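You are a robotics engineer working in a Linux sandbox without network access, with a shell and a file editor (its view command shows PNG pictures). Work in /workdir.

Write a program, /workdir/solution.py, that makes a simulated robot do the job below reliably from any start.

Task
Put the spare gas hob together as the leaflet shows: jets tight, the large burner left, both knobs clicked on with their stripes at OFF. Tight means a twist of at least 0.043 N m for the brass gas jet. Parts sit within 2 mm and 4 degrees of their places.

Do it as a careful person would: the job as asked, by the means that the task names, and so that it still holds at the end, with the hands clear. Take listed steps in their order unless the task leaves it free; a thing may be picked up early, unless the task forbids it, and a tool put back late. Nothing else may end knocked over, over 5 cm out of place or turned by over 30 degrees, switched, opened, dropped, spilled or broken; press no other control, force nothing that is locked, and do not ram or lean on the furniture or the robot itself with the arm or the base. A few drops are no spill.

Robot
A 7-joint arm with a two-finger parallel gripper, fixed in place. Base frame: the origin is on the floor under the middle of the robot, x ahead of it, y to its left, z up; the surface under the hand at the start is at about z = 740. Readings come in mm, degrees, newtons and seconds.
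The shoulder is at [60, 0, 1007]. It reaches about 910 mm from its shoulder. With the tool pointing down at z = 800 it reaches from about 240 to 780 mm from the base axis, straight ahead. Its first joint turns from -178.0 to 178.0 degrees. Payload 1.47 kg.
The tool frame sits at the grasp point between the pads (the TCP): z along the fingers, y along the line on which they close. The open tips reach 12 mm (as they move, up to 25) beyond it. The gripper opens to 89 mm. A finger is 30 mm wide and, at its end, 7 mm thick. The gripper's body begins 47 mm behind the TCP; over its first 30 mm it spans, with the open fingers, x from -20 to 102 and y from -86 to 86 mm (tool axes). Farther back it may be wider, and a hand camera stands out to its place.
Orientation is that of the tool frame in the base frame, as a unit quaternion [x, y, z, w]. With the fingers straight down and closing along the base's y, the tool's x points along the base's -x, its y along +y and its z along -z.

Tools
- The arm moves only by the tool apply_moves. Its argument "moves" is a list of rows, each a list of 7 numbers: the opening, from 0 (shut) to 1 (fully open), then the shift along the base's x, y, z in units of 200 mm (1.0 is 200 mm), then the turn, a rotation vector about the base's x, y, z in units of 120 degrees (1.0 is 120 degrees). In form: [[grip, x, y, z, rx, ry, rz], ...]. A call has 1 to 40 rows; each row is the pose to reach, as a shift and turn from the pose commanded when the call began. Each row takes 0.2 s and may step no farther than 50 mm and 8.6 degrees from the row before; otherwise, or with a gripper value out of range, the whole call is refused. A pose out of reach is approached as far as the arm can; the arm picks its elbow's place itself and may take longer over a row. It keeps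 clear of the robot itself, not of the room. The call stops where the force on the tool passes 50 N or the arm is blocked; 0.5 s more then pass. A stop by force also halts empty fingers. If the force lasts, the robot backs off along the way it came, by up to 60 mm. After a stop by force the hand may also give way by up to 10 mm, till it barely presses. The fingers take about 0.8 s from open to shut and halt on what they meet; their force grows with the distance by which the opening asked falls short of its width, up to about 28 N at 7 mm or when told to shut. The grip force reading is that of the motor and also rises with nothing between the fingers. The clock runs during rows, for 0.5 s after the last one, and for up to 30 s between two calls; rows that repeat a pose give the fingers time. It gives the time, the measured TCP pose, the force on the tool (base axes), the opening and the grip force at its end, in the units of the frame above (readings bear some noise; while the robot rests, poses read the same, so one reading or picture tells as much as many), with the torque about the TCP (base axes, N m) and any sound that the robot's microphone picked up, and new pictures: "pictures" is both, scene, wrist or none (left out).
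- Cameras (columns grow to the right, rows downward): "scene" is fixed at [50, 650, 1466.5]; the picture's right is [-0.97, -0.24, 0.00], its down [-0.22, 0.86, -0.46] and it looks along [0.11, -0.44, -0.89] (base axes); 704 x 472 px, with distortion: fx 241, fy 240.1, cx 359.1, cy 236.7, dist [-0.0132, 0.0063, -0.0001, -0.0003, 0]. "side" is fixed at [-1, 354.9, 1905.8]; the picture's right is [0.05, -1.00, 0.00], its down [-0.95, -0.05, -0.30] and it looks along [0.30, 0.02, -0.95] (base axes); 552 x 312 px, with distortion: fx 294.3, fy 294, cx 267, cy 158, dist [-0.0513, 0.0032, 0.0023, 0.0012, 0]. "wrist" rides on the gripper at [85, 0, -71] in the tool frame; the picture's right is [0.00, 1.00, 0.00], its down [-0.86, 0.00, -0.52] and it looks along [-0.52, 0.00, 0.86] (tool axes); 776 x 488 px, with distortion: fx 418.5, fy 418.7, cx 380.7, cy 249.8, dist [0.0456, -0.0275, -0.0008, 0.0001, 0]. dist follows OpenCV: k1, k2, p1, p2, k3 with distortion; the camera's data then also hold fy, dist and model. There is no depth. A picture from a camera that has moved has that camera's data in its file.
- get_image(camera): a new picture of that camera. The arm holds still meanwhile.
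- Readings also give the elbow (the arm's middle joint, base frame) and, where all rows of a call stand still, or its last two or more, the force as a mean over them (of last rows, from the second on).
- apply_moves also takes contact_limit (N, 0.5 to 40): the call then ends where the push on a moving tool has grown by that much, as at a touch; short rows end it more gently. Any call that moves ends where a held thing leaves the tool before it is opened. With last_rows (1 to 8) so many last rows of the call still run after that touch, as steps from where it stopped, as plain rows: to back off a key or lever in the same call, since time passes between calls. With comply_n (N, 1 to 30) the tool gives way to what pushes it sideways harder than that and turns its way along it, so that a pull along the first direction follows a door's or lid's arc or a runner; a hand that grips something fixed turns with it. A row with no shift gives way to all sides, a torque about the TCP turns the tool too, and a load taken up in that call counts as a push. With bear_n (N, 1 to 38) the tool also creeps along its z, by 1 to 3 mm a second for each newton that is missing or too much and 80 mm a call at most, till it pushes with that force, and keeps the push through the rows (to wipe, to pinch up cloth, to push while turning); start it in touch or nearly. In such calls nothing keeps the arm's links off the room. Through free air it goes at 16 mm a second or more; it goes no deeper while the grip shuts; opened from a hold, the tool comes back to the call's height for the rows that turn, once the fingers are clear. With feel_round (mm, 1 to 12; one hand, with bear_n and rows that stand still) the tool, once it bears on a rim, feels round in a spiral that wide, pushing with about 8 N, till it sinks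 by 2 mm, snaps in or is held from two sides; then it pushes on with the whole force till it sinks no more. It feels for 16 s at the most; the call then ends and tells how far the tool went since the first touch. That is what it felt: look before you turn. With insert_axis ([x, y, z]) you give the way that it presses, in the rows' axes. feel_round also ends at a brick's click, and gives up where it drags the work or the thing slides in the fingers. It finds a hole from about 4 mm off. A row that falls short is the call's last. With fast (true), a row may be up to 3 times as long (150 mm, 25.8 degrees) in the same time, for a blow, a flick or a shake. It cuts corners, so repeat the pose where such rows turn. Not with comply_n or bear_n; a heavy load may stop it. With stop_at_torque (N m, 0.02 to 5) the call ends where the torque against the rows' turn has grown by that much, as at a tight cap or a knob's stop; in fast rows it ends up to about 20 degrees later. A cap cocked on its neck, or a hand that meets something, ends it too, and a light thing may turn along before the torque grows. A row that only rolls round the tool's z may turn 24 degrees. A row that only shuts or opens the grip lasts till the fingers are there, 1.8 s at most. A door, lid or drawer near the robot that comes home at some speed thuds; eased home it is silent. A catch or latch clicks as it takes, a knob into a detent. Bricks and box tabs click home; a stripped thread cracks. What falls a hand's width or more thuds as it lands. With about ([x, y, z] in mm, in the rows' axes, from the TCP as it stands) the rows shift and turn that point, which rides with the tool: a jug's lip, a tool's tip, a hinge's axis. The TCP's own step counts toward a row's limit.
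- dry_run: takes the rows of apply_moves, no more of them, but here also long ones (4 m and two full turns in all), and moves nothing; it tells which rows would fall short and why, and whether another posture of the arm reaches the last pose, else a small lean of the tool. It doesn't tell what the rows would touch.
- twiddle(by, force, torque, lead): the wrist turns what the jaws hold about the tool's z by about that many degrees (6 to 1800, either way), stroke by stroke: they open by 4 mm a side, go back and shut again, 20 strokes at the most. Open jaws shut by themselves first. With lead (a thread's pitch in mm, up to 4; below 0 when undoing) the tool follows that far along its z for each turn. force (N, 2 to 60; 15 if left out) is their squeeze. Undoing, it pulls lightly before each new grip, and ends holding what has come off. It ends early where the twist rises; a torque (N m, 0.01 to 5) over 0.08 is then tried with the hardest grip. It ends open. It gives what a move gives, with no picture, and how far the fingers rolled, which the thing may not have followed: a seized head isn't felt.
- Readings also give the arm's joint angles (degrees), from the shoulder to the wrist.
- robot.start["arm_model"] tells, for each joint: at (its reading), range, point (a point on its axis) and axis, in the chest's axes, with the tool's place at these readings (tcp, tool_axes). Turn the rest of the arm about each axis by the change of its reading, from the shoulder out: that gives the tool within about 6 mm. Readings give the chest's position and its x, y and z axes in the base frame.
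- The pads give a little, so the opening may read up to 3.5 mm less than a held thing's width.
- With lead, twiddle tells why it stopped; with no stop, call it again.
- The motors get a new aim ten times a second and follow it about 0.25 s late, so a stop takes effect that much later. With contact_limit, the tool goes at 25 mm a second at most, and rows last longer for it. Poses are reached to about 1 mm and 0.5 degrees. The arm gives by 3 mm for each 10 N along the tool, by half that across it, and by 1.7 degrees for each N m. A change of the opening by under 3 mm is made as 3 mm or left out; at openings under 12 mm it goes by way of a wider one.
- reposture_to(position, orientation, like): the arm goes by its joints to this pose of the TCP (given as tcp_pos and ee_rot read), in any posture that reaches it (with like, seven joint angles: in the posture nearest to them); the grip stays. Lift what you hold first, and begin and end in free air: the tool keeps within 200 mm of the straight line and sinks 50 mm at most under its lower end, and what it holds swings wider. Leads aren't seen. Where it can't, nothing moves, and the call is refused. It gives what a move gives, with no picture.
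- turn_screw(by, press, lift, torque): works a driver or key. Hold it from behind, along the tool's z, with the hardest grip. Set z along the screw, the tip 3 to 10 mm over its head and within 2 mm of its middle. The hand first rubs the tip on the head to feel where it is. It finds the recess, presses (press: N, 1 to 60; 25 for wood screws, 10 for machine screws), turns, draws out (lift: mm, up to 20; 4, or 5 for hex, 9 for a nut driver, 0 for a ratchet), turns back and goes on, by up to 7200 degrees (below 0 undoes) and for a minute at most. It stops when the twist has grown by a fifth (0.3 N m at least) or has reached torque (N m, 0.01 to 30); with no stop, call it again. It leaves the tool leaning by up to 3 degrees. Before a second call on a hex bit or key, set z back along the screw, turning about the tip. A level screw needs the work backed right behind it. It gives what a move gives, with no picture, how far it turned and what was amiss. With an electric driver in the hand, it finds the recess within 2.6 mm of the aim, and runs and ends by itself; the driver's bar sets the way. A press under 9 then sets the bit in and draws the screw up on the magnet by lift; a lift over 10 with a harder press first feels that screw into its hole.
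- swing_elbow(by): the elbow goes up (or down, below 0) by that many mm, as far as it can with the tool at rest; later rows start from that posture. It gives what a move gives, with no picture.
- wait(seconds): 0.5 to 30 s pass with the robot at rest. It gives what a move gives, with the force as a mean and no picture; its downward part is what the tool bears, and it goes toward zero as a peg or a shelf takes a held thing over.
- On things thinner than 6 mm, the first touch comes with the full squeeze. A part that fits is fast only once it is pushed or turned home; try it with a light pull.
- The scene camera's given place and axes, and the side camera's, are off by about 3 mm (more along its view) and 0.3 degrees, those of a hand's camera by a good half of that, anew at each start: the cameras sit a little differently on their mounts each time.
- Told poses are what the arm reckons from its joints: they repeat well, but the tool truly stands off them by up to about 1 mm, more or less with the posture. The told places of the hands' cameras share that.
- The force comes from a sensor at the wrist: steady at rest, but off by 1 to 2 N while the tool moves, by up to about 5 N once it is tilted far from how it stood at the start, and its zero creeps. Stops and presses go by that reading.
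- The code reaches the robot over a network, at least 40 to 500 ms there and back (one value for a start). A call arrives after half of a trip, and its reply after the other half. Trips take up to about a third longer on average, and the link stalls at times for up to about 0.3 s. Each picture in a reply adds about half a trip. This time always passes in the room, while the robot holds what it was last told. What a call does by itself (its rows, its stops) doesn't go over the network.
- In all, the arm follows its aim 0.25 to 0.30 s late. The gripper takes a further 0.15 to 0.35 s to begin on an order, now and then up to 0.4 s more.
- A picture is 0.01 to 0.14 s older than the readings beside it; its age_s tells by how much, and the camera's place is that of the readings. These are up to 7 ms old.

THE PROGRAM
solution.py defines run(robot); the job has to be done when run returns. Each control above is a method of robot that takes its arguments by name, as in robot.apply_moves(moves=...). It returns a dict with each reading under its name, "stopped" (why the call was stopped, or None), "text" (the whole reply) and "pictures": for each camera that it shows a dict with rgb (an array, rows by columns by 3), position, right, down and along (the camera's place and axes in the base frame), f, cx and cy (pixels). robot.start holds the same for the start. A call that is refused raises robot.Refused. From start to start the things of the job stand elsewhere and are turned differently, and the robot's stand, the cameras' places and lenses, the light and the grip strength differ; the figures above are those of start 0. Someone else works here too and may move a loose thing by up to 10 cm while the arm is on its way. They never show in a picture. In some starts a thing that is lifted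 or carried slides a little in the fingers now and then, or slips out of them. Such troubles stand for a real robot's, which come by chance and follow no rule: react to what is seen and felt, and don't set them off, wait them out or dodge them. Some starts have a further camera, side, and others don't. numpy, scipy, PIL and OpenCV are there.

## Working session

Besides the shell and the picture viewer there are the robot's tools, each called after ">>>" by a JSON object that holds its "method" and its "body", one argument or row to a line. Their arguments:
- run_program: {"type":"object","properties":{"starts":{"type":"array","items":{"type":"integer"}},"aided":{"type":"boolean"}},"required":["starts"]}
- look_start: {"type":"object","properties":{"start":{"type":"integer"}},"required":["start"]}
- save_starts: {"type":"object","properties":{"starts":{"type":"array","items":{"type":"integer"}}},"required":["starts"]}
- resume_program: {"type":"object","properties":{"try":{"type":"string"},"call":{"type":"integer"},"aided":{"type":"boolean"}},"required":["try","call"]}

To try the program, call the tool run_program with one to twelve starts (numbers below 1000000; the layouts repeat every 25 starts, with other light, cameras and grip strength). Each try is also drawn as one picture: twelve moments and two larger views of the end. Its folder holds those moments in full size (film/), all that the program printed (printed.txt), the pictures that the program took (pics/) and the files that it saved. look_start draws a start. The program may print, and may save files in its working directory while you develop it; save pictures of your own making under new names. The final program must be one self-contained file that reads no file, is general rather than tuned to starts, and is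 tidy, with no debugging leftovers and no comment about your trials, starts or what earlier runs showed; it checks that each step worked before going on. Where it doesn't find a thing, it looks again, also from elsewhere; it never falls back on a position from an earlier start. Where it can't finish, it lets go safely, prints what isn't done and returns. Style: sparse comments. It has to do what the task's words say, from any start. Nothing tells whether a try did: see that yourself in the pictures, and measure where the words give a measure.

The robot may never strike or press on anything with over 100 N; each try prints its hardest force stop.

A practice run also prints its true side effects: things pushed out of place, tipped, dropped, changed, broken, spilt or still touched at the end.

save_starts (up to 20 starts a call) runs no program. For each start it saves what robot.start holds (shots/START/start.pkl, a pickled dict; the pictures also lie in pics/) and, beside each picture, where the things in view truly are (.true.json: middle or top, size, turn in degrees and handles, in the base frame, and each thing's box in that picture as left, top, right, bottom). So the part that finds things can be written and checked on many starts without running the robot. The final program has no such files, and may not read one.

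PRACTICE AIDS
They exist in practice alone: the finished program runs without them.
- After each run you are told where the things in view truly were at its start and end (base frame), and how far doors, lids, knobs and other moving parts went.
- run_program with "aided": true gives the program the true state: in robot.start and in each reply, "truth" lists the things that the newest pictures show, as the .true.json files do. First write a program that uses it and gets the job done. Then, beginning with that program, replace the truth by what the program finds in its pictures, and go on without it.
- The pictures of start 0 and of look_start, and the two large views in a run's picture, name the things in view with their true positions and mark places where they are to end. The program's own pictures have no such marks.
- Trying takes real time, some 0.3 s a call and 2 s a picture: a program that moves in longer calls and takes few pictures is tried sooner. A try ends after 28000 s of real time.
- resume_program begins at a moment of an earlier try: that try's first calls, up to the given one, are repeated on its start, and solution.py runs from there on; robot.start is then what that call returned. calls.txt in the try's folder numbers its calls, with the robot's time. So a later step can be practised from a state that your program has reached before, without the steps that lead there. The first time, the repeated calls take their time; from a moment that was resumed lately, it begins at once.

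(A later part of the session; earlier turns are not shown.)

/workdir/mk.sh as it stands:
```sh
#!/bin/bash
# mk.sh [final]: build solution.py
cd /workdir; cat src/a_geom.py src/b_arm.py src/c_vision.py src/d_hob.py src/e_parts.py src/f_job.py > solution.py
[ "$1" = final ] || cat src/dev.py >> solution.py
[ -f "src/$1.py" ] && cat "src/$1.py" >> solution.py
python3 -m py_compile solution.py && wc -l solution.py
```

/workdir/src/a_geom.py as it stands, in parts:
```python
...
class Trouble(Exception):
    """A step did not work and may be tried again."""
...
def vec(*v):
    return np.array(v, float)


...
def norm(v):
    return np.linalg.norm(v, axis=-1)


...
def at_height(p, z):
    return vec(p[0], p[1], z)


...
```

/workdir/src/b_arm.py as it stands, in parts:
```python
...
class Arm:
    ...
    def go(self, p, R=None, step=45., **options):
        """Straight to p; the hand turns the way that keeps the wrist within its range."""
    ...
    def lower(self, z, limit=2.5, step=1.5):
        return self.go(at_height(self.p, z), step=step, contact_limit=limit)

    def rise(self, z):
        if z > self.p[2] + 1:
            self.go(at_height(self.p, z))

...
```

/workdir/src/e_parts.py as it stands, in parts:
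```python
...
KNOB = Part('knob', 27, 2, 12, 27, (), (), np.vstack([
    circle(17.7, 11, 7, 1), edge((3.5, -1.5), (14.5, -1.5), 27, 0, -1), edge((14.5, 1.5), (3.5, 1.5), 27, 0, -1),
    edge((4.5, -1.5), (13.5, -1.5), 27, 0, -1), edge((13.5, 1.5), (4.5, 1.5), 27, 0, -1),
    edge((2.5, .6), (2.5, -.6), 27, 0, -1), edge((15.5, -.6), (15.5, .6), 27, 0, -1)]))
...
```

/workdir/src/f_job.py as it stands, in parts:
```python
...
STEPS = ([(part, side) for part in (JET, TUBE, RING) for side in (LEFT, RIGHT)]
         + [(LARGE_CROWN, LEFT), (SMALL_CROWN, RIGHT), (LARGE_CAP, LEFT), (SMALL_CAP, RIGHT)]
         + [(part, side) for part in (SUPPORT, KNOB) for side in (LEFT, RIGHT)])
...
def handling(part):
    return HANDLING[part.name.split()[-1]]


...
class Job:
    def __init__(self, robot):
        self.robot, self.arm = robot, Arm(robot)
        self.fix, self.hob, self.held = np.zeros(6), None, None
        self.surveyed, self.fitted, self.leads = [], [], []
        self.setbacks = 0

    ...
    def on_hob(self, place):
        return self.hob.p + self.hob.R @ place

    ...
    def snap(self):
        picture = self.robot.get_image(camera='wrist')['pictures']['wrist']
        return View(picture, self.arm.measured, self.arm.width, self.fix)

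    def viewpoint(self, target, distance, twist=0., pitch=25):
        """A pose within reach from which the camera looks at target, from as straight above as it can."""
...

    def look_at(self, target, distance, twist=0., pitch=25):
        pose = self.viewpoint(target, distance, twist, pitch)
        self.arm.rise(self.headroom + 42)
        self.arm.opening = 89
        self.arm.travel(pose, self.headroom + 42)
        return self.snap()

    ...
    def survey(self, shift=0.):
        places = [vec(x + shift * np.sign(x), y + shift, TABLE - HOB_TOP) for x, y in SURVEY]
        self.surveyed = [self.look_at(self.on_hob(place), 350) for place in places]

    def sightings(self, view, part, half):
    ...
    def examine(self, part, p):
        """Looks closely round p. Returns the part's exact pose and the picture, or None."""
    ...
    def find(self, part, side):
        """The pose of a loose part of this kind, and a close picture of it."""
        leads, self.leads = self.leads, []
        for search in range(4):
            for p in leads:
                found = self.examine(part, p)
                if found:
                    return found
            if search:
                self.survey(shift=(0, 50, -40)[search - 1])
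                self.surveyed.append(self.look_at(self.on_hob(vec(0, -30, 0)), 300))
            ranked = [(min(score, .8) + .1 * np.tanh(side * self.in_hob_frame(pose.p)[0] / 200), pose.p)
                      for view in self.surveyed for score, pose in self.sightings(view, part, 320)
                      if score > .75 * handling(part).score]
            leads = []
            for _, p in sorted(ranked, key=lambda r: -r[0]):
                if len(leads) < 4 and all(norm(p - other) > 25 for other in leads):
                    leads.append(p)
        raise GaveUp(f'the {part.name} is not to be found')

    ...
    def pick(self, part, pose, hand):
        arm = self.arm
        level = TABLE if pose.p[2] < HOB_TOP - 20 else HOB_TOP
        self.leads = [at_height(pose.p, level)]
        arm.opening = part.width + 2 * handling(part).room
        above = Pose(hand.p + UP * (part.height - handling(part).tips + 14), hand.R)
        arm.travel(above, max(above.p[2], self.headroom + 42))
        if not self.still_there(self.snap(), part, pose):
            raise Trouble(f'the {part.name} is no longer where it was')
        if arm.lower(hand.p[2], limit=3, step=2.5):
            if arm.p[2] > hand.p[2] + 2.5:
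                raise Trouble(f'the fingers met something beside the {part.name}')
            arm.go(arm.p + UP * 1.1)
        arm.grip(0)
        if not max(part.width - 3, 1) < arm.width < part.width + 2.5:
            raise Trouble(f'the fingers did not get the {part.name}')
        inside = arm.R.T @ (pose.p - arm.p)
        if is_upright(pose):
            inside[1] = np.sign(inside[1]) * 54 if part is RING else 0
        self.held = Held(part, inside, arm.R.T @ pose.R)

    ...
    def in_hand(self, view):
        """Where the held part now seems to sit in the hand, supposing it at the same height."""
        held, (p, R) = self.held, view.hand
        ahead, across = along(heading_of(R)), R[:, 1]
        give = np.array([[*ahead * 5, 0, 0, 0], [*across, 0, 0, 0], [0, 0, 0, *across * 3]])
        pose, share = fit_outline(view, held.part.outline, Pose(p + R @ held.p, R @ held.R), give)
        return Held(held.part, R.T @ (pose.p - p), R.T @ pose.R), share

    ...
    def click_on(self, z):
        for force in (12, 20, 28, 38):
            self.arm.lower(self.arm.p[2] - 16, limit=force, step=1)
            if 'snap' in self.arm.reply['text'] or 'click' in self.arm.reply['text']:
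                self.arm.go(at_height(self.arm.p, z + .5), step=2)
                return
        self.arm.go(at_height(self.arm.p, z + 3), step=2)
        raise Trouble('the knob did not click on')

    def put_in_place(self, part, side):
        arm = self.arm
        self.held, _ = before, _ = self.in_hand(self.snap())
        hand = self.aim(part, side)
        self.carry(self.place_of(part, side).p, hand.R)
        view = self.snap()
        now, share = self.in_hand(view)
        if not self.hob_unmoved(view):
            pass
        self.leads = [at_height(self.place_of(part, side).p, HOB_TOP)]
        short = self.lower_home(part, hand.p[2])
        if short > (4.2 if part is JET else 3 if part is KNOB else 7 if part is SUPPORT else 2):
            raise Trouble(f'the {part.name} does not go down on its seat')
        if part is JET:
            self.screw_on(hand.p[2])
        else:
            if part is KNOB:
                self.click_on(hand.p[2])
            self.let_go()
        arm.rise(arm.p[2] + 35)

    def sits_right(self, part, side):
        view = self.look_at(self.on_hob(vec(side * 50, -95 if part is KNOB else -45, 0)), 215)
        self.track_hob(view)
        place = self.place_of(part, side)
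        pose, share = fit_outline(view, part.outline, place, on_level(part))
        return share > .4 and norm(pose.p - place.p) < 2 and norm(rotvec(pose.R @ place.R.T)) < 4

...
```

```bash
cd /workdir && tail -n 100 runs/018_start1/log.txt | cut -c1-230; ls runs/018_start1 | grep -v pkl; cat lay2.py
```

```text
392 _run_code.pick.grip t 804.0 [369.3, 194.9, 778.7] F [0.6, -0.5, 0.3] Mz -0.01 w 12.1 q [21, 3, 11, 151, -1, 27, 3] 
393 travel.rise.go t 805.1 [369.2, 195.4, 818.7] F [0.4, -0.2, 0.2] Mz -0.01 w 12.1 q [22, -4, 11, 149, 2, 35, 1] 
394 travel.rise.go t 806.2 [369.1, 194.9, 903.9] F [0.5, -0.2, -0.3] Mz -0.02 w 12.1 q [22, -16, 10, 144, 4, 52, -1] 
395 carry.travel.go t 809.9 [363.5, 376.2, 904.5] F [0.2, -0.3, 0.0] Mz -0.01 w 12.1 q [34, 7, 17, 120, -2, 54, -82] 
396 _run_code.set_down.go t 811.1 [363.5, 375.5, 836.3] F [0.6, 0.0, -0.1] Mz -0.02 w 12.1 q [35, 13, 17, 124, -6, 43, -80] 
397 set_down.lower.go t 813.5 [363.6, 375.9, 828.3] F [0.5, 0.0, 0.7] Mz -0.01 w 12.1 q [35, 14, 17, 124, -6, 42, -80] stopped in row 8: TOUCH
398 set_down.let_go.grip t 814.8 [363.6, 375.9, 828.3] F [0.5, -0.3, 0.3] Mz -0.01 w 20.9 q [35, 14, 17, 124, -6, 42, -80] 
399 look_at.rise.go t 816.7 [363.8, 375.6, 887.0] F [0.3, -0.1, 0.4] Mz -0.01 w 20.9 q [34, 8, 18, 121, -3, 51, -82] 
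400 look_at.travel.go t 819.8 [345.7, 352.6, 888.1] F [0.9, -0.3, -0.2] Mz 0.04 w 88.4 q [28, -9, 24, 150, 12, 13, -9] 
401 look_at.travel.go t 820.8 [345.6, 352.9, 847.9] F [1.1, 0.2, -0.2] Mz 0.03 w 88.4 q [25, -1, 27, 152, 4, 4, -3] 
402 PIC examine.look_at.snap
## examine knob at [-0.0, -105.0, 0.0] -> [363.0, 376.1, 790.0] up 1 err [0.0, -0.9, 0.5] true tilt 0 yaw -135.0 mine -45.2
## choose_grasp twist -96 pitch 0 roll 0 slack 235 intr 3
403 travel.rise.go t 824.6 [344.8, 352.8, 887.8] F [0.4, -0.1, 0.2] Mz 0.01 w 24.4 q [28, -9, 25, 150, 13, 13, -10] 
404 pick.travel.go t 828.0 [363.1, 375.9, 887.7] F [0.8, -0.3, 0.1] Mz -0.02 w 24.4 q [15, 10, 38, 121, -8, 52, 102] 
405 swing_elbow t 829.1 [362.9, 376.2, 887.7] F [0.4, -0.5, 0.2] Mz -0.01 w 24.4 q [15, 10, 38, 121, -8, 52, 102] out of reach, approached as far as the arm can: row 1
406 pick.travel.go t 830.0 [362.9, 376.3, 856.5] F [0.2, -0.3, 0.3] Mz -0.01 w 24.4 q [16, 14, 37, 123, -11, 47, 104] 
407 PIC _run_code.pick.snap
408 pick.lower.go t 833.4 [363.6, 375.8, 828.7] F [0.3, -0.2, 0.5] Mz -0.01 w 24.4 q [17, 17, 35, 124, -14, 43, 106] 
409 _run_code.pick.grip t 834.9 [363.6, 375.8, 828.9] F [0.4, -0.4, 0.5] Mz -0.01 w 12.1 q [17, 17, 35, 124, -14, 43, 106] 
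410 PIC _run_code.put_in_place.snap
## in_hand knob shift [2.9, -0.2, -0.0] tilt 4.2 share 0.90 TRUE shift [-1.1, -0.5, -0.4] tilt 0
411 travel.rise.go t 836.4 [363.4, 375.8, 868.8] F [0.8, -0.5, -0.1] Mz -0.01 w 12.1 q [16, 12, 37, 122, -9, 49, 103] 
412 travel.rise.go t 837.3 [362.8, 375.6, 904.4] F [0.4, -0.6, -0.1] Mz -0.01 w 12.1 q [15, 8, 37, 120, -6, 54, 101] 
413 carry.travel.go t 840.4 [291.0, 426.4, 904.6] F [0.3, -0.2, 0.0] Mz -0.01 w 12.1 q [16, 10, 48, 119, -9, 54, 23] 
414 swing_elbow t 841.4 [290.9, 426.2, 904.9] F [0.3, 0.1, 0.0] Mz -0.01 w 12.1 q [15, 10, 48, 119, -9, 54, 23] out of reach, approached as far as the arm can: row 1
415 PIC _run_code.put_in_place.snap
## in_hand knob shift [-0.1, -0.2, -0.0] tilt -0.4 share 0.86 TRUE shift [-1.9, -0.9, 0.6] tilt 0
## hob_unmoved True 1
416 put_in_place.lower_home.go t 843.7 [290.8, 426.4, 845.2] F [0.8, -0.2, -0.1] Mz -0.01 w 12.1 q [17, 18, 46, 123, -18, 46, 29] 
417 lower_home.lower.go t 845.6 [291.2, 426.1, 840.0] F [0.5, -0.3, 0.9] Mz -0.02 w 12.1 q [17, 18, 46, 123, -18, 46, 30] stopped in row 6: TOUCH
418 _run_code.put_in_place.lower_home t 851.2 [291.6, 428.6, 832.4] F [0.6, -0.9, 1.3] Mz -0.01 w 12.1 q [18, 19, 45, 123, -20, 44, 31] the tool went since the first touch: [0.4, 2.2, -7.7] stopped in row 3: it sank and bears agai
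419 lower_home.lower.go t 852.3 [291.6, 428.7, 832.4] F [0.5, -0.7, 0.8] Mz -0.01 w 12.1 q [18, 19, 45, 123, -20, 44, 31] stopped in row 2: TOUCH
## lower_home short 1.6
420 click_on.lower.go t 854.4 [291.9, 429.3, 832.3] F [0.3, -0.7, 1.2] Mz -0.01 w 12.1 q [18, 20, 45, 123, -20, 44, 31] stopped in row 7: TOUCH
421 click_on.lower.go t 857.0 [292.1, 429.1, 830.9] F [1.4, 0.8, 0.9] Mz 0.04 w 12.1 q [18, 20, 45, 123, -20, 44, 31] heard: snap stopped in row 10: TOUCH
422 put_in_place.click_on.go t 858.0 [292.1, 429.0, 831.0] F [2.1, 2.2, -1.6] Mz 0.02 w 12.1 q [18, 20, 45, 123, -20, 44, 31] 
423 put_in_place.let_go.grip t 859.3 [291.9, 428.9, 831.9] F [0.8, -0.6, 0.3] Mz -0.01 w 20.9 q [18, 19, 45, 124, -20, 43, 31] 
424 put_in_place.rise.go t 860.3 [291.6, 428.5, 866.9] F [0.9, -0.4, 0.2] Mz -0.01 w 20.9 q [16, 14, 48, 122, -14, 48, 27] 
425 look_at.rise.go t 861.4 [291.4, 428.6, 888.2] F [0.7, -0.4, 0.0] Mz -0.01 w 20.9 q [15, 12, 49, 121, -11, 50, 25] 
426 look_at.travel.go t 863.5 [323.0, 398.9, 903.3] F [0.7, -0.5, -0.4] Mz 0.04 w 88.9 q [13, -8, 45, 145, 15, 17, -11] 
427 swing_elbow t 864.5 [323.0, 399.1, 903.5] F [0.6, -0.5, -0.5] Mz 0.04 w 88.9 q [13, -8, 45, 145, 15, 17, -11] out of reach, approached as far as the arm can: row 1
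428 PIC sits_right.look_at.snap
## track_hob True 4 [437.7, 449.8, 790.0] -44.80 err [-0.3, -1.9] 0.20
## sits_right knob -1 True err [0.1, -1.9, 0.5] true tilt 0 yaw -45.0 mine 45.2 z [792.0, 819.0]
## fit DONE knob -1 setbacks 0 t 864.5 cpu 69
429 look_at.travel.go t 881.8 [370.5, 168.0, 887.3] F [0.6, -0.4, -0.1] Mz 0.02 w 88.9 q [19, -20, -2, 154, 35, 45, -100] 
430 look_at.travel.go t 882.9 [370.2, 166.4, 823.4] F [0.2, -0.4, -0.1] Mz 0.0 w 88.9 q [23, -9, -3, 156, 45, 34, -111] 
431 PIC examine.look_at.snap
## examine knob at [132.0, -229.0, -50.0] -> None
432 look_at.rise.go t 885.4 [370.2, 166.7, 888.1] F [0.5, -0.6, -0.1] Mz 0.02 w 88.9 q [19, -20, -2, 154, 34, 44, -99] 
433 look_at.travel.go t 888.1 [14.2, 440.8, 888.3] F [0.0, -0.6, -0.5] Mz -0.01 w 88.9 q [39, -19, 62, 150, 45, 19, -32] 
434 swing_elbow t 889.3 [15.3, 440.3, 887.8] F [0.4, -0.5, -0.1] Mz 0.01 w 88.9 q [48, -15, 52, 151, 35, 16, -26] out of reach, approached as far as the arm can: row 1
435 look_at.travel.go t 891.1 [16.1, 439.9, 823.9] F [0.4, -0.3, -0.3] Mz 0.01 w 88.9 q [45, 3, 46, 154, -23, -1, 17] 
436 PIC examine.look_at.snap
## examine knob at [-313.0, -287.0, -50.0] -> None
437 look_at.rise.go t 894.0 [16.0, 439.7, 888.6] F [0.3, -0.6, 0.1] Mz -0.01 w 88.9 q [51, -15, 50, 151, 35, 15, -26] 
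438 look_at.travel.go t 895.3 [134.9, 377.7, 887.1] F [0.6, -0.9, -0.4] Mz 0.04 w 88.9 q [50, -26, 36, 161, 41, 18, -30] 
439 swing_elbow t 896.5 [134.1, 378.6, 887.9] F [0.4, -0.8, -0.2] Mz 0.02 w 88.9 q [57, -24, 27, 162, 31, 16, -22] out of reach, approached as far as the arm can: row 1
440 look_at.travel.go t 898.4 [133.9, 378.5, 823.5] F [0.7, -0.4, -0.1] Mz 0.03 w 88.9 q [65, -7, 23, 164, 39, -2, -29] 
441 PIC examine.look_at.snap
## examine knob at [-180.0, -242.0, -50.0] -> [139.3, 404.7, 740.0] up 1 err [0.3, -1.3, 0.5] true tilt 0 yaw 143.0 mine -127.3
## choose_grasp twist 154 pitch 0 roll 0 slack 311 intr 0
442 travel.rise.go t 901.2 [134.2, 377.0, 863.9] F [0.5, -0.6, -0.2] Mz 0.03 w 24.0 q [58, -19, 28, 163, 32, 10, -24] 
443 travel.rise.go t 902.3 [133.8, 377.3, 888.8] F [0.4, -0.5, 0.2] Mz 0.01 w 24.0 q [57, -24, 27, 162, 30, 17, -22] 
444 pick.travel.go t 906.6 [138.6, 401.7, 887.8] F [0.3, -0.8, 0.1] Mz -0.02 w 24.0 q [69, -4, 9, 135, 3, 51, -141] 
445 pick.travel.go t 907.7 [139.6, 404.8, 887.8] F [0.4, -0.5, 0.2] Mz -0.02 w 24.0 q [70, -5, 9, 136, 1, 48, -155] 
446 pick.travel.go t 908.8 [139.4, 405.1, 806.7] F [0.6, -0.2, 0.4] Mz -0.01 w 24.0 q [69, 6, 10, 140, -1, 34, -153] 
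447 PIC _run_code.pick.snap
448 pick.lower.go t 912.1 [139.3, 404.7, 778.6] F [0.3, -0.6, -0.5] Mz -0.01 w 24.0 q [74, 10, 5, 141, -1, 29, -153] 
449 _run_code.pick.grip t 913.7 [139.3, 404.5, 778.3] F [0.6, -0.5, -0.1] Mz -0.01 w 12.1 q [74, 10, 5, 141, -1, 29, -153] 
450 PIC _run_code.put_in_place.snap
## in_hand knob shift [2.3, -0.2, 0.0] tilt 4.8 share 0.86 TRUE shift [-1.1, 1.0, -1.0] tilt 0
451 travel.rise.go t 915.7 [139.7, 405.2, 818.3] F [0.5, -0.1, -0.1] Mz -0.02 w 12.1 q [73, 4, 6, 140, 0, 36, -154] 
452 travel.rise.go t 916.8 [139.1, 404.8, 904.1] F [0.2, -0.2, 0.6] Mz -0.01 w 12.1 q [72, -6, 7, 135, 1, 51, -155] 
453 carry.travel.go t 921.9 [345.5, 328.0, 904.3] F [0.4, -0.4, -0.4] Mz -0.02 w 12.1 q [49, -2, 0, 130, 0, 52, -43] 
454 carry.travel.go t 923.8 [416.1, 302.1, 904.3] F [0.5, -0.2, -0.2] Mz -0.01 w 12.1 q [44, 4, -3, 124, 0, 53, -5] 
455 PIC _run_code.put_in_place.snap
## in_hand knob shift [-1.0, -0.3, -0.0] tilt 0.3 share 0.85 TRUE shift [-2.1, -0.4, -1.0] tilt 0
## hob_unmoved True 1
456 put_in_place.lower_home.go t 925.4 [415.8, 302.4, 845.2] F [0.1, -0.5, -0.4] Mz -0.02 w 12.1 q [48, 9, -8, 127, 2, 43, -7] 
457 lower_home.lower.go t 927.3 [415.6, 302.6, 839.3] F [0.4, -0.8, 0.5] Mz -0.02 w 12.1 q [48, 10, -8, 128, 2, 42, -7] stopped in row 6: TOUCH
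458 _run_code.put_in_place.lower_home t 933.4 [417.0, 305.4, 831.5] F [0.4, -0.4, 1.1] Mz -0.01 w 12.1 q [48, 11, -7, 128, 2, 41, -6] the tool went since the first touch: [1.3, 2.7, -7.7] stopped in row 3: it sank and bears again,
459 lower_home.lower.go t 934.6 [417.3, 305.6, 831.6] F [0.3, -0.7, 0.8] Mz -0.01 w 12.1 q [48, 11, -7, 128, 2, 41, -6] stopped in row 2: TOUCH
## lower_home short 0.8
460 click_on.lower.go t 936.9 [417.3, 305.6, 831.5] F [0.2, -0.5, 1.7] Mz -0.01 w 12.1 q [48, 11, -7, 128, 2, 41, -6] stopped in row 8: TOUCH
461 click_on.lower.go t 939.9 [417.3, 305.6, 831.5] F [0.4, -0.7, 1.9] Mz -0.02 w 12.1 q [48, 11, -7, 128, 2, 41, -6] stopped in row 11: TOUCH
462 click_on.lower.go t 943.4 [417.5, 305.7, 831.4] F [0.1, -0.5, 2.0] Mz -0.01 w 12.1 q [47, 11, -7, 127, 2, 41, -6] stopped in row 14: TOUCH
463 click_on.lower.go t 947.3 [417.2, 305.4, 829.9] F [-11.1, -10.4, 30.9] Mz -0.02 w 12.1 q [47, 12, -7, 127, 2, 41, -6] heard: snap
464 put_in_place.click_on.go t 949.0 [417.1, 305.3, 829.9] F [-4.9, -5.1, 14.9] Mz -0.02 w 12.1 q [47, 12, -7, 127, 2, 41, -6] 
465 put_in_place.let_go.grip t 950.8 [417.0, 305.3, 829.8] F [0.4, -0.4, 0.3] Mz -0.02 w 20.9 q [47, 12, -7, 128, 2, 41, -6] 
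466 put_in_place.rise.go t 951.8 [417.2, 305.4, 858.4] F [0.3, -0.2, -0.2] Mz -0.02 w 20.9 q [47, 8, -6, 126, 1, 45, -5] 
467 look_at.rise.go t 952.8 [417.2, 304.9, 881.8] F [0.7, -0.3, 0.1] Mz -0.02 w 20.9 q [47, 6, -6, 125, 1, 49, -5] 
468 travel.rise.go t 954.4 [417.5, 305.3, 883.3] F [0.3, -0.7, 0.1] Mz -0.02 w 88.9 q [47, 6, -6, 125, 1, 49, -5] 
469 look_at.travel.go t 955.9 [389.5, 330.5, 899.8] F [0.7, -0.5, 0.2] Mz 0.03 w 88.9 q [48, -7, -3, 148, -2, 15, 1] 
470 PIC sits_right.look_at.snap
## track_hob True 2 [437.9, 449.7, 790.0] -44.93 err [-0.0, -2.0] 0.07
## sits_right knob 1 True err [-0.2, -2.0, 0.5] true tilt 0 yaw -45.0 mine 45.1 z [792.0, 819.0]
## fit DONE knob 1 setbacks 0 t 955.9 cpu 87
471 _run_code.rise.go t 957.4 [389.2, 330.2, 946.9] F [1.0, 0.2, -0.1] Mz 0.02 w 88.9 q [48, -13, -3, 144, -2, 24, 1] 
calls.txt
film
film.png
log.txt
pics
printed.txt
solution.py
import json,glob,pickle,numpy as np
from base import *
def things(i):
    th={}
    for f in glob.glob(f'shots/{i}/pics/*.true.json'):
        for t in json.load(open(f))['things']: th[(t['name'],tuple(t['centre']))]=t
    return list(th.values())
if __name__=='__main__':
  allp={}
  for i in range(16):
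    T=things(i); hob=[t for t in T if t['name']=='spare gas hob'][0]
    H=Rz(hob['yaw']); c=np.array(hob['centre'])+H@[-11.2,30.9,0]
    r=lambda p: round(np.hypot(p[0]-60,p[1]))
    print(i,'studs',r(c+H@[-88,0,0]),r(c+H@[88,0,0]),'relaz',round(wrap(azim(c)-hob['yaw']-90)),' '.join(f"{t['name'].split()[-1][:3]}{r(t['centre'])}" for t in sorted(T,key=lambda t:t['name']) if t is not hob and (r(t['centre'])>690 or r(t['centre'])<340)))
    for t in T:
        allp.setdefault(t['name'],[]).append(H.T@(np.array(t['centre'])-c))
  for k,v in allp.items(): v=np.array(v); print(k,len(v),v.min(0).round()[:2],v.max(0).round()[:2],'absx',abs(v[:,0]).min().round())
```

```bash
cd /workdir && python3 - <<'E'
import re
s=open('src/f_job.py').read()
def rep(a,b):
    global s
    assert s.count(a)==1,(s.count(a),a)
    s=s.replace(a,b)
rep("self.surveyed, self.fitted, self.leads = [], [], []","self.surveyed, self.visited, self.fitted, self.leads = [], [], [], []")
rep("""    def look_at(self, target, distance, twist=0., pitch=25):
        pose = self.viewpoint(target, distance, twist, pitch)
        self.arm.rise(self.headroom + 42)
        self.arm.opening = 89
""","""    def look_at(self, target, distance, twist=0., pitch=25, opening=89):
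        pose = self.viewpoint(target, distance, twist, pitch)
        self.arm.rise(self.headroom + 42)
        self.arm.opening = opening
""")
rep("""        self.surveyed = [self.look_at(self.on_hob(place), 350) for place in places]
""","""        self.surveyed, self.visited = [self.look_at(self.on_hob(place), 350) for place in places], []
""")
rep("""                found = self.examine(part, p)
                if found:
                    return found
""","""                self.visited.append((part, p))
                found = self.examine(part, p)
                if found:
                    return found
""")
rep("""                if len(leads) < 4 and all(norm(p - other) > 25 for other in leads):
""","""                known = leads + [other for kind, other in self.visited if kind is part or kind.height > 20]
                if len(leads) < 4 and all(norm(p - other) > 25 for other in known):
""".replace(" or kind.height > 20",""))
rep("""        self.leads = [at_height(pose.p, level)]
        arm.opening = part.width + 2 * handling(part).room
""","""        self.leads = [at_height(pose.p, level)]
        self.visited += [(kind, self.leads[0]) for kind, _ in STEPS]
        arm.opening = part.width + 2 * handling(part).room
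""")
rep("""        for force in (12, 20, 28, 38):
            self.arm.lower(self.arm.p[2] - 16, limit=force, step=1)
            if 'snap' in self.arm.reply['text'] or 'click' in self.arm.reply['text']:
                self.arm.go(at_height(self.arm.p, z + .5), step=2)
                return
        self.arm.go(at_height(self.arm.p, z + 3), step=2)
        raise Trouble('the knob did not click on')
""","""        for force in (14, 24, 33, 40):
            self.arm.lower(self.arm.p[2] - 30, limit=force, step=1)
            if 'snap' in self.arm.reply['text'] or 'click' in self.arm.reply['text']:
                return
        raise Trouble('the knob did not click on')
""")
rep("""        self.held, _ = before, _ = self.in_hand(self.snap())
""","""        before, _ = self.in_hand(self.snap())
""")
rep("""        view = self.look_at(self.on_hob(vec(side * 50, -95 if part is KNOB else -45, 0)), 215)
""","""        view = self.look_at(self.on_hob(vec(side * 40, -110 if part is KNOB else -80, 0)), 240, opening=3)
""")
open('src/f_job.py','w').write(s)
E
./mk.sh
```

```text
1195 solution.py
```

>>> {"method": "run_program", "body": {
  "starts": [0,3,4,10],
  "aided": true
}}

```text
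start 0: the program ran to its end; ended at 276 s after 158 calls; force stops 0; side effects: none; picture: runs/019_start0/film.png
truly, at the start (base frame, mm): spare gas hob middle [446.0, 379.0, 770.0], turned -41.0 degrees; mixing tube middle [379.0, 59.0, 753.0], turned 15.0 degrees; steel drip ring middle [503.0, 19.0, 747.0], turned -51.0 degrees; large burner crown middle [747.0, -91.0, 749.0], turned -121.0 degrees; large burner cap middle [595.0, -91.0, 748.0], turned 120.0 degrees; iron pan support middle [729.0, 128.0, 768.0], turned 43.0 degrees; mixing tube middle [237.0, 305.0, 753.0], turned 19.0 degrees; steel drip ring middle [142.0, 535.0, 747.0], turned 25.0 degrees; small burner crown middle [-55.0, 605.0, 749.0], turned -161.0 degrees; small burner cap middle [84.0, 729.0, 748.0], turned 126.0 degrees; iron pan support middle [293.0, 674.0, 768.0], turned 26.0 degrees; brass gas jet middle [376.0, 163.0, 747.0], turned -146.0 degrees; black gas knob middle [419.0, 128.0, 753.0], turned -39.0 degrees; brass gas jet middle [333.0, 189.0, 747.0], turned 119.0 degrees; black gas knob middle [132.0, 337.0, 753.0], turned -11.0 degrees
truly, at the end (base frame, mm): spare gas hob middle [435.0, 383.0, 770.0], turned -39.0 degrees; mixing tube middle [379.0, 59.0, 753.0], turned 15.0 degrees; steel drip ring middle [503.0, 19.0, 747.0], turned -51.0 degrees; large burner crown middle [747.0, -91.0, 749.0], turned -121.0 degrees; large burner cap middle [595.0, -91.0, 748.0], turned 120.0 degrees; iron pan support middle [729.0, 128.0, 768.0], turned 43.0 degrees; mixing tube middle [237.0, 305.0, 753.0], turned 19.0 degrees; steel drip ring middle [142.0, 535.0, 747.0], turned 25.0 degrees; small burner crown middle [-55.0, 605.0, 749.0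], turned -161.0 degrees; small burner cap middle [84.0, 729.0, 748.0], turned 126.0 degrees; iron pan support middle [293.0, 674.0, 768.0], turned 26.0 degrees; brass gas jet middle [377.0, 469.0, 799.0], turned 141.0 degrees; black gas knob middle [419.0, 128.0, 753.0], turned -39.0 degrees; brass gas jet middle [333.0, 189.0, 747.0], turned 119.0 degrees; black gas knob middle [132.0, 337.0, 753.0], turned -11.0 degrees; gas hob leaflet middle [713.0, 520.0, 873.0], turned -45.0 degrees
the jet is not tight on its seat
stopped in row 1: the held thing left the tool; the commanded pose is now the measured one
stopped in row 1: the held thing left the tool; the commanded pose is now the measured one
the jet is no longer where it was
stopped in row 4: the held thing left the tool; the commanded pose is now the measured one
stopped in row 4: the held thing left the tool; the commanded pose is now the measured one
stopped in row 5: the held thing left the tool; the commanded pose is now the measured one
stopped in row 4: the held thing left the tool; the commanded pose is now the measured one
the jet would not go on
Not done: the left jet
Not done: the right jet
Not done: the left mixing tube
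Not done: the right mixing tube
Not done: the left drip ring
Not done: the right drip ring
Not done: the left large crown
Not done: the right small crown
Not done: the left large cap
Not done: the right small cap
Not done: the left pan support
Not done: the right pan support
Not done: the left knob
Not done: the right knob
calls 158 pictures 41 time 276.0

start 3: the program ran to its end; ended at 123 s after 79 calls; force stops 0; side effects: none; picture: runs/019_start3/film.png
truly, at the start (base frame, mm): spare gas hob middle [723.0, 84.0, 770.0], turned -86.0 degrees; mixing tube middle [443.0, -69.0, 753.0], turned -12.0 degrees; steel drip ring middle [491.0, -257.0, 747.0], turned 131.0 degrees; large burner crown middle [781.0, -407.0, 749.0], turned -142.0 degrees; large burner cap middle [560.0, -486.0, 748.0], turned -79.0 degrees; iron pan support middle [685.0, -225.0, 768.0], turned -98.0 degrees; mixing tube middle [552.0, 120.0, 753.0], turned 37.0 degrees; steel drip ring middle [552.0, 391.0, 747.0], turned -80.0 degrees; small burner crown middle [591.0, 524.0, 749.0], turned 53.0 degrees; small burner cap middle [503.0, 547.0, 748.0], turned 23.0 degrees; iron pan support middle [736.0, 446.0, 768.0], turned 80.0 degrees; brass gas jet middle [501.0, -41.0, 747.0], turned 94.0 degrees; black gas knob middle [538.0, -95.0, 753.0], turned -77.0 degrees; brass gas jet middle [508.0, 49.0, 747.0], turned -141.0 degrees; black gas knob middle [504.0, 227.0, 753.0], turned -4.0 degrees
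truly, at the end (base frame, mm): spare gas hob middle [700.0, 60.0, 770.0], turned -80.0 degrees; mixing tube middle [443.0, -69.0, 753.0], turned -12.0 degrees; steel drip ring middle [491.0, -257.0, 747.0], turned 131.0 degrees; large burner crown middle [781.0, -407.0, 749.0], turned -142.0 degrees; large burner cap middle [560.0, -486.0, 748.0], turned -79.0 degrees; iron pan support middle [685.0, -225.0, 768.0], turned -98.0 degrees; mixing tube middle [552.0, 120.0, 753.0], turned 37.0 degrees; steel drip ring middle [552.0, 391.0, 747.0], turned -80.0 degrees; small burner crown middle [591.0, 524.0, 749.0], turned 53.0 degrees; small burner cap middle [503.0, 547.0, 748.0], turned 23.0 degrees; iron pan support middle [736.0, 446.0, 768.0], turned 80.0 degrees; brass gas jet middle [501.0, -41.0, 747.0], turned 94.0 degrees; black gas knob middle [538.0, -95.0, 753.0], turned -77.0 degrees; brass gas jet middle [711.0, 162.0, 802.0], turned -26.0 degrees; black gas knob middle [504.0, 227.0, 753.0], turned -4.0 degrees; gas hob leaflet middle [1010.0, 53.0, 873.0], turned -92.0 degrees
the jet has not caught its thread
stopped in row 4: the held thing left the tool; the commanded pose is now the measured one
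Not done: the left jet
Not done: the right jet
Not done: the left mixing tube
Not done: the right mixing tube
Not done: the left drip ring
Not done: the right drip ring
Not done: the left large crown
Not done: the right small crown
Not done: the left large cap
Not done: the right small cap
Not done: the left pan support
Not done: the right pan support
Not done: the left knob
Not done: the right knob
calls 79 pictures 21 time 123.1

start 4: the program ran to its end; ended at 1000 s after 475 calls; force stops 0; side effects: none; picture: runs/019_start4/film.png
truly, at the start (base frame, mm): spare gas hob middle [449.0, 476.0, 770.0], turned -45.0 degrees; mixing tube middle [439.0, 242.0, 753.0], turned -6.0 degrees; steel drip ring middle [555.0, 162.0, 747.0], turned -40.0 degrees; large burner crown middle [723.0, 45.0, 749.0], turned -127.0 degrees; large burner cap middle [612.0, 56.0, 748.0], turned -39.0 degrees; iron pan support middle [693.0, 269.0, 768.0], turned 117.0 degrees; mixing tube middle [256.0, 447.0, 753.0], turned 45.0 degrees; steel drip ring middle [177.0, 655.0, 747.0], turned -31.0 degrees; small burner crown middle [-56.0, 711.0, 749.0], turned -87.0 degrees; small burner cap middle [91.0, 774.0, 748.0], turned -173.0 degrees; iron pan support middle [260.0, 820.0, 768.0], turned -39.0 degrees; brass gas jet middle [308.0, 335.0, 747.0], turned -144.0 degrees; black gas knob middle [402.0, 197.0, 753.0], turned 137.0 degrees; brass gas jet middle [316.0, 392.0, 747.0], turned -161.0 degrees; black gas knob middle [197.0, 469.0, 753.0], turned 95.0 degrees
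truly, at the end (base frame, mm): spare gas hob middle [449.0, 476.0, 770.0], turned -45.0 degrees; mixing tube middle [525.0, 442.0, 803.0], turned 11.0 degrees; steel drip ring middle [526.0, 442.0, 797.0], turned -16.0 degrees; large burner crown middle [401.0, 568.0, 817.0], turned -77.0 degrees; large burner cap middle [401.0, 568.0, 828.0], turned 5.0 degrees; iron pan support middle [525.0, 443.0, 818.0], turned 136.0 degrees; mixing tube middle [401.0, 568.0, 803.0], turned 37.0 degrees; steel drip ring middle [400.0, 568.0, 797.0], turned -54.0 degrees; small burner crown middle [525.0, 442.0, 817.0], turned -119.0 degrees; small burner cap middle [525.0, 442.0, 828.0], turned 142.0 degrees; iron pan support middle [400.0, 568.0, 818.0], turned -45.0 degrees; brass gas jet middle [525.0, 443.0, 799.0], turned 115.0 degrees; black gas knob middle [442.0, 359.0, 805.0], turned -45.0 degrees; brass gas jet middle [400.0, 567.0, 799.0], turned 133.0 degrees; black gas knob middle [317.0, 483.0, 805.0], turned -45.0 degrees; gas hob leaflet middle [657.0, 662.0, 873.0], turned -47.0 degrees
the small crown is no longer where it was
calls 475 pictures 106 time 999.6

start 10: the program ran to its end; ended at 936 s after 477 calls; force stops 0; side effects: none; picture: runs/019_start10/film.png
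truly, at the start (base frame, mm): spare gas hob middle [479.0, -387.0, 770.0], turned -135.0 degrees; mixing tube middle [258.0, -543.0, 753.0], turned -123.0 degrees; steel drip ring middle [143.0, -453.0, 747.0], turned 111.0 degrees; large burner crown middle [179.0, -781.0, 749.0], turned 135.0 degrees; large burner cap middle [15.0, -619.0, 748.0], turned 61.0 degrees; iron pan support middle [312.0, -696.0, 768.0], turned -32.0 degrees; mixing tube middle [705.0, -254.0, 753.0], turned -5.0 degrees; steel drip ring middle [552.0, -58.0, 747.0], turned -135.0 degrees; small burner crown middle [637.0, 13.0, 749.0], turned -168.0 degrees; small burner cap middle [696.0, 125.0, 748.0], turned 150.0 degrees; iron pan support middle [792.0, -118.0, 768.0], turned -17.0 degrees; brass gas jet middle [225.0, -279.0, 747.0], turned 1.0 degrees; black gas knob middle [266.0, -359.0, 753.0], turned -158.0 degrees; brass gas jet middle [315.0, -295.0, 747.0], turned -63.0 degrees; black gas knob middle [343.0, -230.0, 753.0], turned 41.0 degrees
truly, at the end (base frame, mm): spare gas hob middle [479.0, -387.0, 770.0], turned -135.0 degrees; mixing tube middle [571.0, -339.0, 803.0], turned -85.0 degrees; steel drip ring middle [446.0, -463.0, 797.0], turned 140.0 degrees; large burner crown middle [572.0, -339.0, 817.0], turned -175.0 degrees; large burner cap middle [572.0, -340.0, 828.0], turned 122.0 degrees; iron pan support middle [445.0, -463.0, 818.0], turned -45.0 degrees; mixing tube middle [446.0, -462.0, 803.0], turned -35.0 degrees; steel drip ring middle [570.0, -340.0, 797.0], turned -163.0 degrees; small burner crown middle [446.0, -463.0, 817.0], turned 140.0 degrees; small burner cap middle [446.0, -463.0, 828.0], turned 104.0 degrees; iron pan support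 middle [570.0, -339.0, 818.0], turned -45.0 degrees; black gas knob middle [362.0, -378.0, 805.0], turned -135.0 degrees; black gas knob middle [487.0, -255.0, 805.0], turned -135.0 degrees; gas hob leaflet middle [696.0, -581.0, 873.0], turned -139.0 degrees
the jet is no longer where it was
calls 477 pictures 103 time 936.4
```

```bash
cd /workdir; sed -n '38,125p' runs/019_start0/log.txt | cut -c1-250
```

```text
36 look_at.travel.go t 49.8 [380.3, 136.3, 842.5] F [-0.5, 0.1, -0.1] Mz -0.02 w 88.8 q [25, -14, -12, 157, 38, 35, -105] 
37 look_at.travel.go t 50.6 [379.3, 135.3, 823.5] F [-0.9, 0.2, 0.0] Mz -0.05 w 88.8 q [27, -10, -13, 157, 43, 33, -110] 
38 PIC examine.look_at.snap
## examine jet at [103.0, -236.0, -50.0] -> [383.5, 166.9, 747.0] up 0 err [0.1, -1.1, 0.0] true tilt 90 yaw -146.0 mine 34.0
## choose_grasp twist 7 pitch 0 roll 0 slack 369 intr 0
39 travel.rise.go t 52.4 [380.2, 135.4, 842.7] F [-0.8, 0.3, 0.0] Mz -0.05 w 23.6 q [25, -14, -12, 157, 38, 35, -105] 
40 pick.travel.go t 55.4 [375.6, 162.0, 842.7] F [-0.2, 0.1, -0.1] Mz -0.01 w 23.6 q [8, -10, 19, 150, 6, 40, -11] 
41 pick.travel.go t 56.4 [375.5, 162.5, 792.7] F [0.2, 0.2, 0.0] Mz 0.0 w 23.6 q [8, -2, 20, 152, 1, 29, -8] 
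42 PIC lay_jet.pick.snap
43 pick.lower.go t 59.3 [375.4, 162.5, 765.5] F [-0.3, 0.2, 0.1] Mz 0.0 w 23.6 q [8, 4, 19, 153, -3, 24, -4] 
44 lay_jet.pick.grip t 60.5 [375.3, 162.5, 765.5] F [-0.4, 0.2, 0.1] Mz 0.0 w 14.0 q [8, 4, 19, 153, -3, 24, -4] 
45 travel.rise.go t 61.3 [374.8, 162.1, 805.7] F [-0.6, 0.3, -0.2] Mz 0.01 w 14.0 q [8, -4, 20, 152, 3, 32, -9] 
46 travel.rise.go t 62.1 [375.0, 161.9, 840.1] F [-0.3, 0.1, -0.3] Mz 0.0 w 14.0 q [8, -10, 19, 151, 6, 39, -11] 
47 carry.travel.go t 65.5 [388.5, 330.0, 840.0] F [-0.4, 0.1, -0.4] Mz 0.0 w 14.0 q [18, 11, 27, 127, -7, 43, -88] 
48 swing_elbow t 66.3 [388.5, 330.0, 840.2] F [-0.4, 0.3, -0.3] Mz 0.0 w 14.0 q [18, 11, 27, 127, -7, 43, -88] out of reach, approached as far as the arm can: row 1
49 lay_jet.set_down.go t 67.1 [388.3, 330.4, 823.4] F [-0.2, 0.3, -0.6] Mz 0.0 w 14.0 q [19, 13, 27, 128, -9, 41, -87] 
50 set_down.lower.go t 69.3 [388.8, 330.4, 815.5] F [-0.3, 0.3, 0.3] Mz 0.0 w 14.0 q [19, 14, 26, 128, -10, 40, -86] stopped in row 8: TOUCH
51 set_down.let_go.grip t 70.5 [388.8, 330.4, 815.4] F [-0.3, 0.3, -0.5] Mz 0.0 w 22.8 q [19, 14, 26, 128, -10, 40, -86] 
52 look_at.rise.go t 71.2 [388.6, 329.9, 842.8] F [-0.5, 0.3, -0.2] Mz 0.0 w 22.8 q [18, 11, 28, 127, -7, 44, -88] 
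53 look_at.travel.go t 74.6 [367.9, 308.8, 849.2] F [-0.5, 0.2, 0.0] Mz -0.03 w 88.8 q [13, -5, 35, 155, 16, 4, -12] 
54 swing_elbow t 75.5 [368.2, 309.1, 849.2] F [-0.3, 0.2, -0.4] Mz -0.03 w 88.8 q [13, -5, 35, 155, 16, 4, -12] out of reach, approached as far as the arm can: row 1
55 PIC examine.look_at.snap
## examine jet at [0.0, -105.0, 0.0] -> [382.6, 338.1, 797.0] up 0 err [0.5, 0.3, -0.0] true tilt 90 yaw 49.0 mine 140.0
56 travel.rise.go t 77.8 [368.0, 309.3, 858.3] F [-0.2, 0.3, 0.0] Mz -0.02 w 25.6 q [15, -7, 34, 155, 18, 6, -14] 
57 tip_jet.travel.go t 81.2 [405.8, 318.5, 858.7] F [-0.9, 0.4, 0.1] Mz -0.04 w 25.6 q [20, 37, -3, 102, 54, 95, -147] 
58 tip_jet.travel.go t 82.0 [406.3, 318.4, 835.9] F [-0.9, 0.4, 0.0] Mz -0.03 w 25.6 q [20, 40, -3, 100, 54, 94, -149] 
59 PIC _run_code.tip_jet.snap
60 tip_jet.lower.go t 86.1 [406.4, 318.4, 813.4] F [-1.2, 0.1, 0.9] Mz -0.08 w 25.6 q [20, 43, -2, 100, 54, 93, -150] stopped in row 17: TOUCH
61 _run_code.tip_jet.go t 86.9 [406.0, 318.4, 814.5] F [-0.8, 0.3, 0.4] Mz -0.04 w 25.6 q [20, 43, -2, 100, 54, 93, -150] 
62 _run_code.tip_jet.grip t 88.3 [405.9, 318.3, 814.3] F [-0.7, 0.3, -0.1] Mz -0.03 w 13.6 q [20, 43, -2, 100, 54, 93, -150] 
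63 _run_code.tip_jet.go t 89.2 [405.9, 318.5, 839.3] F [-0.8, 0.2, -0.2] Mz -0.05 w 13.6 q [19, 40, -2, 101, 54, 94, -148] 
64 _run_code.tip_jet.go t 92.2 [376.5, 342.9, 843.7] F [0.5, 0.5, -0.4] Mz -0.03 w 13.6 q [63, 11, -8, 126, -25, 47, -67] 
65 _run_code.tip_jet.go t 93.0 [375.8, 344.0, 826.0] F [0.2, 0.4, -0.4] Mz 0.0 w 13.6 q [63, 13, -8, 127, -26, 45, -66] 
66 tip_jet.lower.go t 94.7 [375.3, 344.1, 820.6] F [-0.2, 0.3, 0.3] Mz -0.01 w 13.6 q [62, 14, -8, 127, -26, 44, -66] stopped in row 6: TOUCH
67 _run_code.tip_jet.grip t 96.1 [375.3, 344.1, 820.6] F [0.2, 0.6, -0.4] Mz -0.02 w 25.6 q [62, 14, -8, 127, -26, 44, -66] 
68 _run_code.tip_jet.go t 96.9 [375.5, 342.9, 860.2] F [-0.4, 0.0, -0.2] Mz 0.0 w 25.6 q [62, 9, -7, 126, -25, 50, -68] 
69 look_at.travel.go t 100.4 [368.3, 311.4, 848.9] F [-0.7, 0.3, -0.4] Mz -0.04 w 88.8 q [48, -4, -3, 155, -2, 4, 2] 
70 PIC examine.look_at.snap
## examine jet at [-1.0, -103.0, 0.0] -> [389.2, 333.2, 790.0] up 1 err [0.2, 1.2, 0.0] true tilt 0 yaw 128.0 mine 0.0
## choose_grasp twist 0 pitch 0 roll 0 slack 251 intr 0
71 pick.travel.go t 103.1 [389.4, 333.2, 847.4] F [-0.1, 0.4, -0.3] Mz 0.01 w 23.6 q [48, 9, -3, 127, 1, 44, -1] 
72 PIC _run_code.pick.snap
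73 pick.lower.go t 106.0 [388.8, 333.2, 819.7] F [-0.4, 0.3, -0.2] Mz 0.01 w 23.6 q [48, 12, -3, 128, 1, 40, -1] 
74 _run_code.pick.grip t 107.2 [388.8, 333.2, 819.9] F [-0.8, 0.3, 0.1] Mz 0.01 w 14.0 q [48, 12, -3, 128, 1, 40, -1] 
75 PIC _run_code.put_in_place.snap
## in_hand jet shift [-0.5, -0.3, -0.0] tilt -1.0 share 0.96 TRUE shift [-0.0, 0.3, 0.0] tilt 0
76 travel.rise.go t 108.1 [388.9, 332.6, 850.5] F [-0.4, 0.1, -0.5] Mz 0.0 w 14.0 q [48, 9, -3, 127, 1, 44, -1] 
77 carry.travel.go t 109.3 [391.7, 467.9, 850.6] F [-0.3, 0.5, -0.8] Mz 0.01 w 14.0 q [56, 27, -1, 101, 0, 53, 0] 
78 PIC _run_code.put_in_place.snap
## in_hand jet shift [-0.2, -1.2, 0.0] tilt -0.5 share 0.89 TRUE shift [-0.3, -0.7, 0.7] tilt 1
## hob_unmoved True 1
79 put_in_place.lower_home.go t 110.2 [391.0, 467.3, 830.2] F [-0.3, 0.1, -0.3] Mz 0.02 w 14.0 q [55, 28, -1, 102, 0, 50, 0] 
80 lower_home.lower.go t 112.2 [391.1, 467.4, 823.2] F [0.0, 0.6, 0.0] Mz 0.01 w 13.6 q [55, 29, -1, 102, 0, 49, 0] stopped in row 7: TOUCH
## lower_home short 3.3
81 _run_code.put_in_place.screw_on t 113.8 [391.5, 466.9, 823.0] F [-1.2, -1.0, 3.2] Mz 0.02 w 13.6 q [64, 30, -10, 102, 7, 49, 56] 
82 _run_code.put_in_place.screw_on t 115.4 [391.1, 466.6, 822.9] F [-2.0, -3.8, 4.3] Mz 0.02 w 13.6 q [72, 31, -20, 102, 14, 50, 111] 
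83 put_in_place.screw_on.go t 117.0 [391.0, 466.6, 822.9] F [-0.4, -1.4, -0.9] Mz 0.02 w 13.6 q [72, 31, -20, 102, 13, 50, 111] stopped in row 4: TOUCH
84 put_in_place.screw_on.go t 117.8 [391.0, 466.6, 822.9] F [-0.4, -2.7, -0.2] Mz 0.02 w 13.6 q [72, 31, -20, 102, 13, 50, 111] 
85 put_in_place.screw_on.grip t 119.0 [391.0, 467.7, 823.0] F [-0.3, 0.3, 0.0] Mz 0.01 w 22.0 q [72, 31, -20, 102, 13, 50, 111] 
86 put_in_place.screw_on.go t 122.8 [391.0, 467.7, 823.4] F [-0.2, 0.6, -0.6] Mz 0.0 w 22.0 q [52, 29, 3, 102, -2, 49, 1] 
87 twiddle t 174.8 [391.1, 467.0, 821.7] F [-0.2, 0.6, -0.2] Mz 0.01 w 21.6 q [74, 31, -23, 102, 16, 50, 171] fingers rolled: 900.0 strokes: 6
88 twiddle t 196.5 [390.7, 466.7, 822.0] F [-0.2, 0.5, -0.5] Mz 0.01 w 21.6 q [44, 30, 13, 102, -8, 49, 2] fingers rolled: 41.0 strokes: 2 stopped: the twist at the wrist rose to the torque asked for
89 wait t 197.5 [390.7, 466.7, 822.0] F [-0.3, 0.6, -0.4] Mz 0.01 w 21.6 q [44, 30, 13, 102, -8, 49, 2] 
90 put_in_place.screw_on.grip t 198.7 [390.7, 466.7, 822.0] F [-0.1, 0.5, -0.4] Mz -0.05 w 14.0 q [44, 30, 13, 102, -8, 49, 2] 
91 _run_code.put_in_place.screw_on t 199.7 [390.7, 466.7, 822.0] F [-0.4, 0.5, 0.0] Mz 0.08 w 14.0 q [44, 30, 12, 102, -8, 49, 4] 
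92 put_in_place.screw_on.grip t 201.1 [390.7, 466.7, 822.0] F [-0.4, 0.5, 0.0] Mz 0.0 w 21.6 q [44, 30, 12, 102, -8, 49, 5] 
93 recover.rise.go t 202.0 [390.6, 466.5, 843.8] F [-0.4, 0.4, -0.1] Mz 0.01 w 21.6 q [44, 28, 12, 102, -7, 51, 4] 
94 look_at.travel.go t 203.9 [374.0, 442.9, 848.7] F [-0.6, 0.3, 0.0] Mz -0.04 w 88.8 q [42, 13, 12, 134, -10, 9, 7] 
95 PIC examine.look_at.snap
## examine jet at [-88.0, -0.0, 0.0] -> [391.1, 467.4, 790.0] up 1 err [0.1, 0.4, 0.0] true tilt 0 yaw 138.0 mine 0.0
## choose_grasp twist -15 pitch 0 roll 0 slack 148 intr 0
96 pick.travel.go t 206.7 [391.2, 467.5, 846.7] F [-0.4, 0.6, -0.2] Mz 0.01 w 23.6 q [46, 27, 10, 101, -6, 52, 19] 
97 PIC _run_code.pick.snap
98 pick.lower.go t 209.6 [390.8, 467.2, 819.7] F [-0.3, 0.5, 0.1] Mz 0.01 w 23.6 q [46, 30, 9, 102, -6, 48, 19] 
99 _run_code.pick.grip t 210.8 [390.9, 467.1, 819.7] F [-0.1, 0.1, -0.1] Mz -0.02 w 14.0 q [46, 30, 9, 102, -6, 48, 19] 
100 PIC _run_code.put_in_place.snap
## in_hand jet shift [-0.6, -0.4, 0.0] tilt -1.2 share 1.00 TRUE shift [-0.0, 0.1, -0.2] tilt 0
101 travel.rise.go t 211.8 [390.2, 461.0, 841.8] F [1.2, -4.1, -19.8] Mz -0.01 w 14.4 q [46, 27, 10, 102, -6, 52, 18] 
102 travel.rise.go t 212.6 [390.5, 461.1, 843.7] F [1.8, -3.9, -21.4] Mz 0.0 w 14.4 q [46, 27, 10, 102, -6, 53, 18] 
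103 carry.travel.go t 213.6 [390.6, 463.7, 845.5] F [1.0, -3.7, -20.9] Mz -0.03 w 14.0 q [44, 27, 12, 101, -7, 53, 4] 
104 carry.travel.go t 215.1 [391.1, 470.5, 855.5] F [-0.5, 0.6, 0.0] Mz 0.0 w 0.0 q [44, 27, 12, 101, -7, 53, 4] stopped in row 1: the held thing left the tool
105 look_at.travel.go t 216.4 [374.0, 446.2, 848.6] F [-0.7, 0.6, -0.1] Mz -0.05 w 88.8 q [43, 13, 11, 133, -10, 10, 8] 
106 PIC examine.look_at.snap
## examine jet at [-90.0, 3.0, 0.0] -> [386.0, 468.2, 790.0] up 1 err [0.0, 0.2, 0.0] true tilt 0 yaw 156.0 mine 0.0
## choose_grasp twist 15 pitch 0 roll 0 slack 150 intr 0
107 pick.travel.go t 218.6 [385.6, 468.8, 847.6] F [-0.6, 0.6, -0.1] Mz 0.01 w 24.0 q [41, 28, 16, 101, -9, 52, -9] 
108 PIC _run_code.pick.snap
109 pick.lower.go t 221.5 [386.1, 468.1, 819.7] F [-0.2, 0.2, 0.0] Mz 0.0 w 24.0 q [41, 30, 16, 103, -10, 49, -8] 
```

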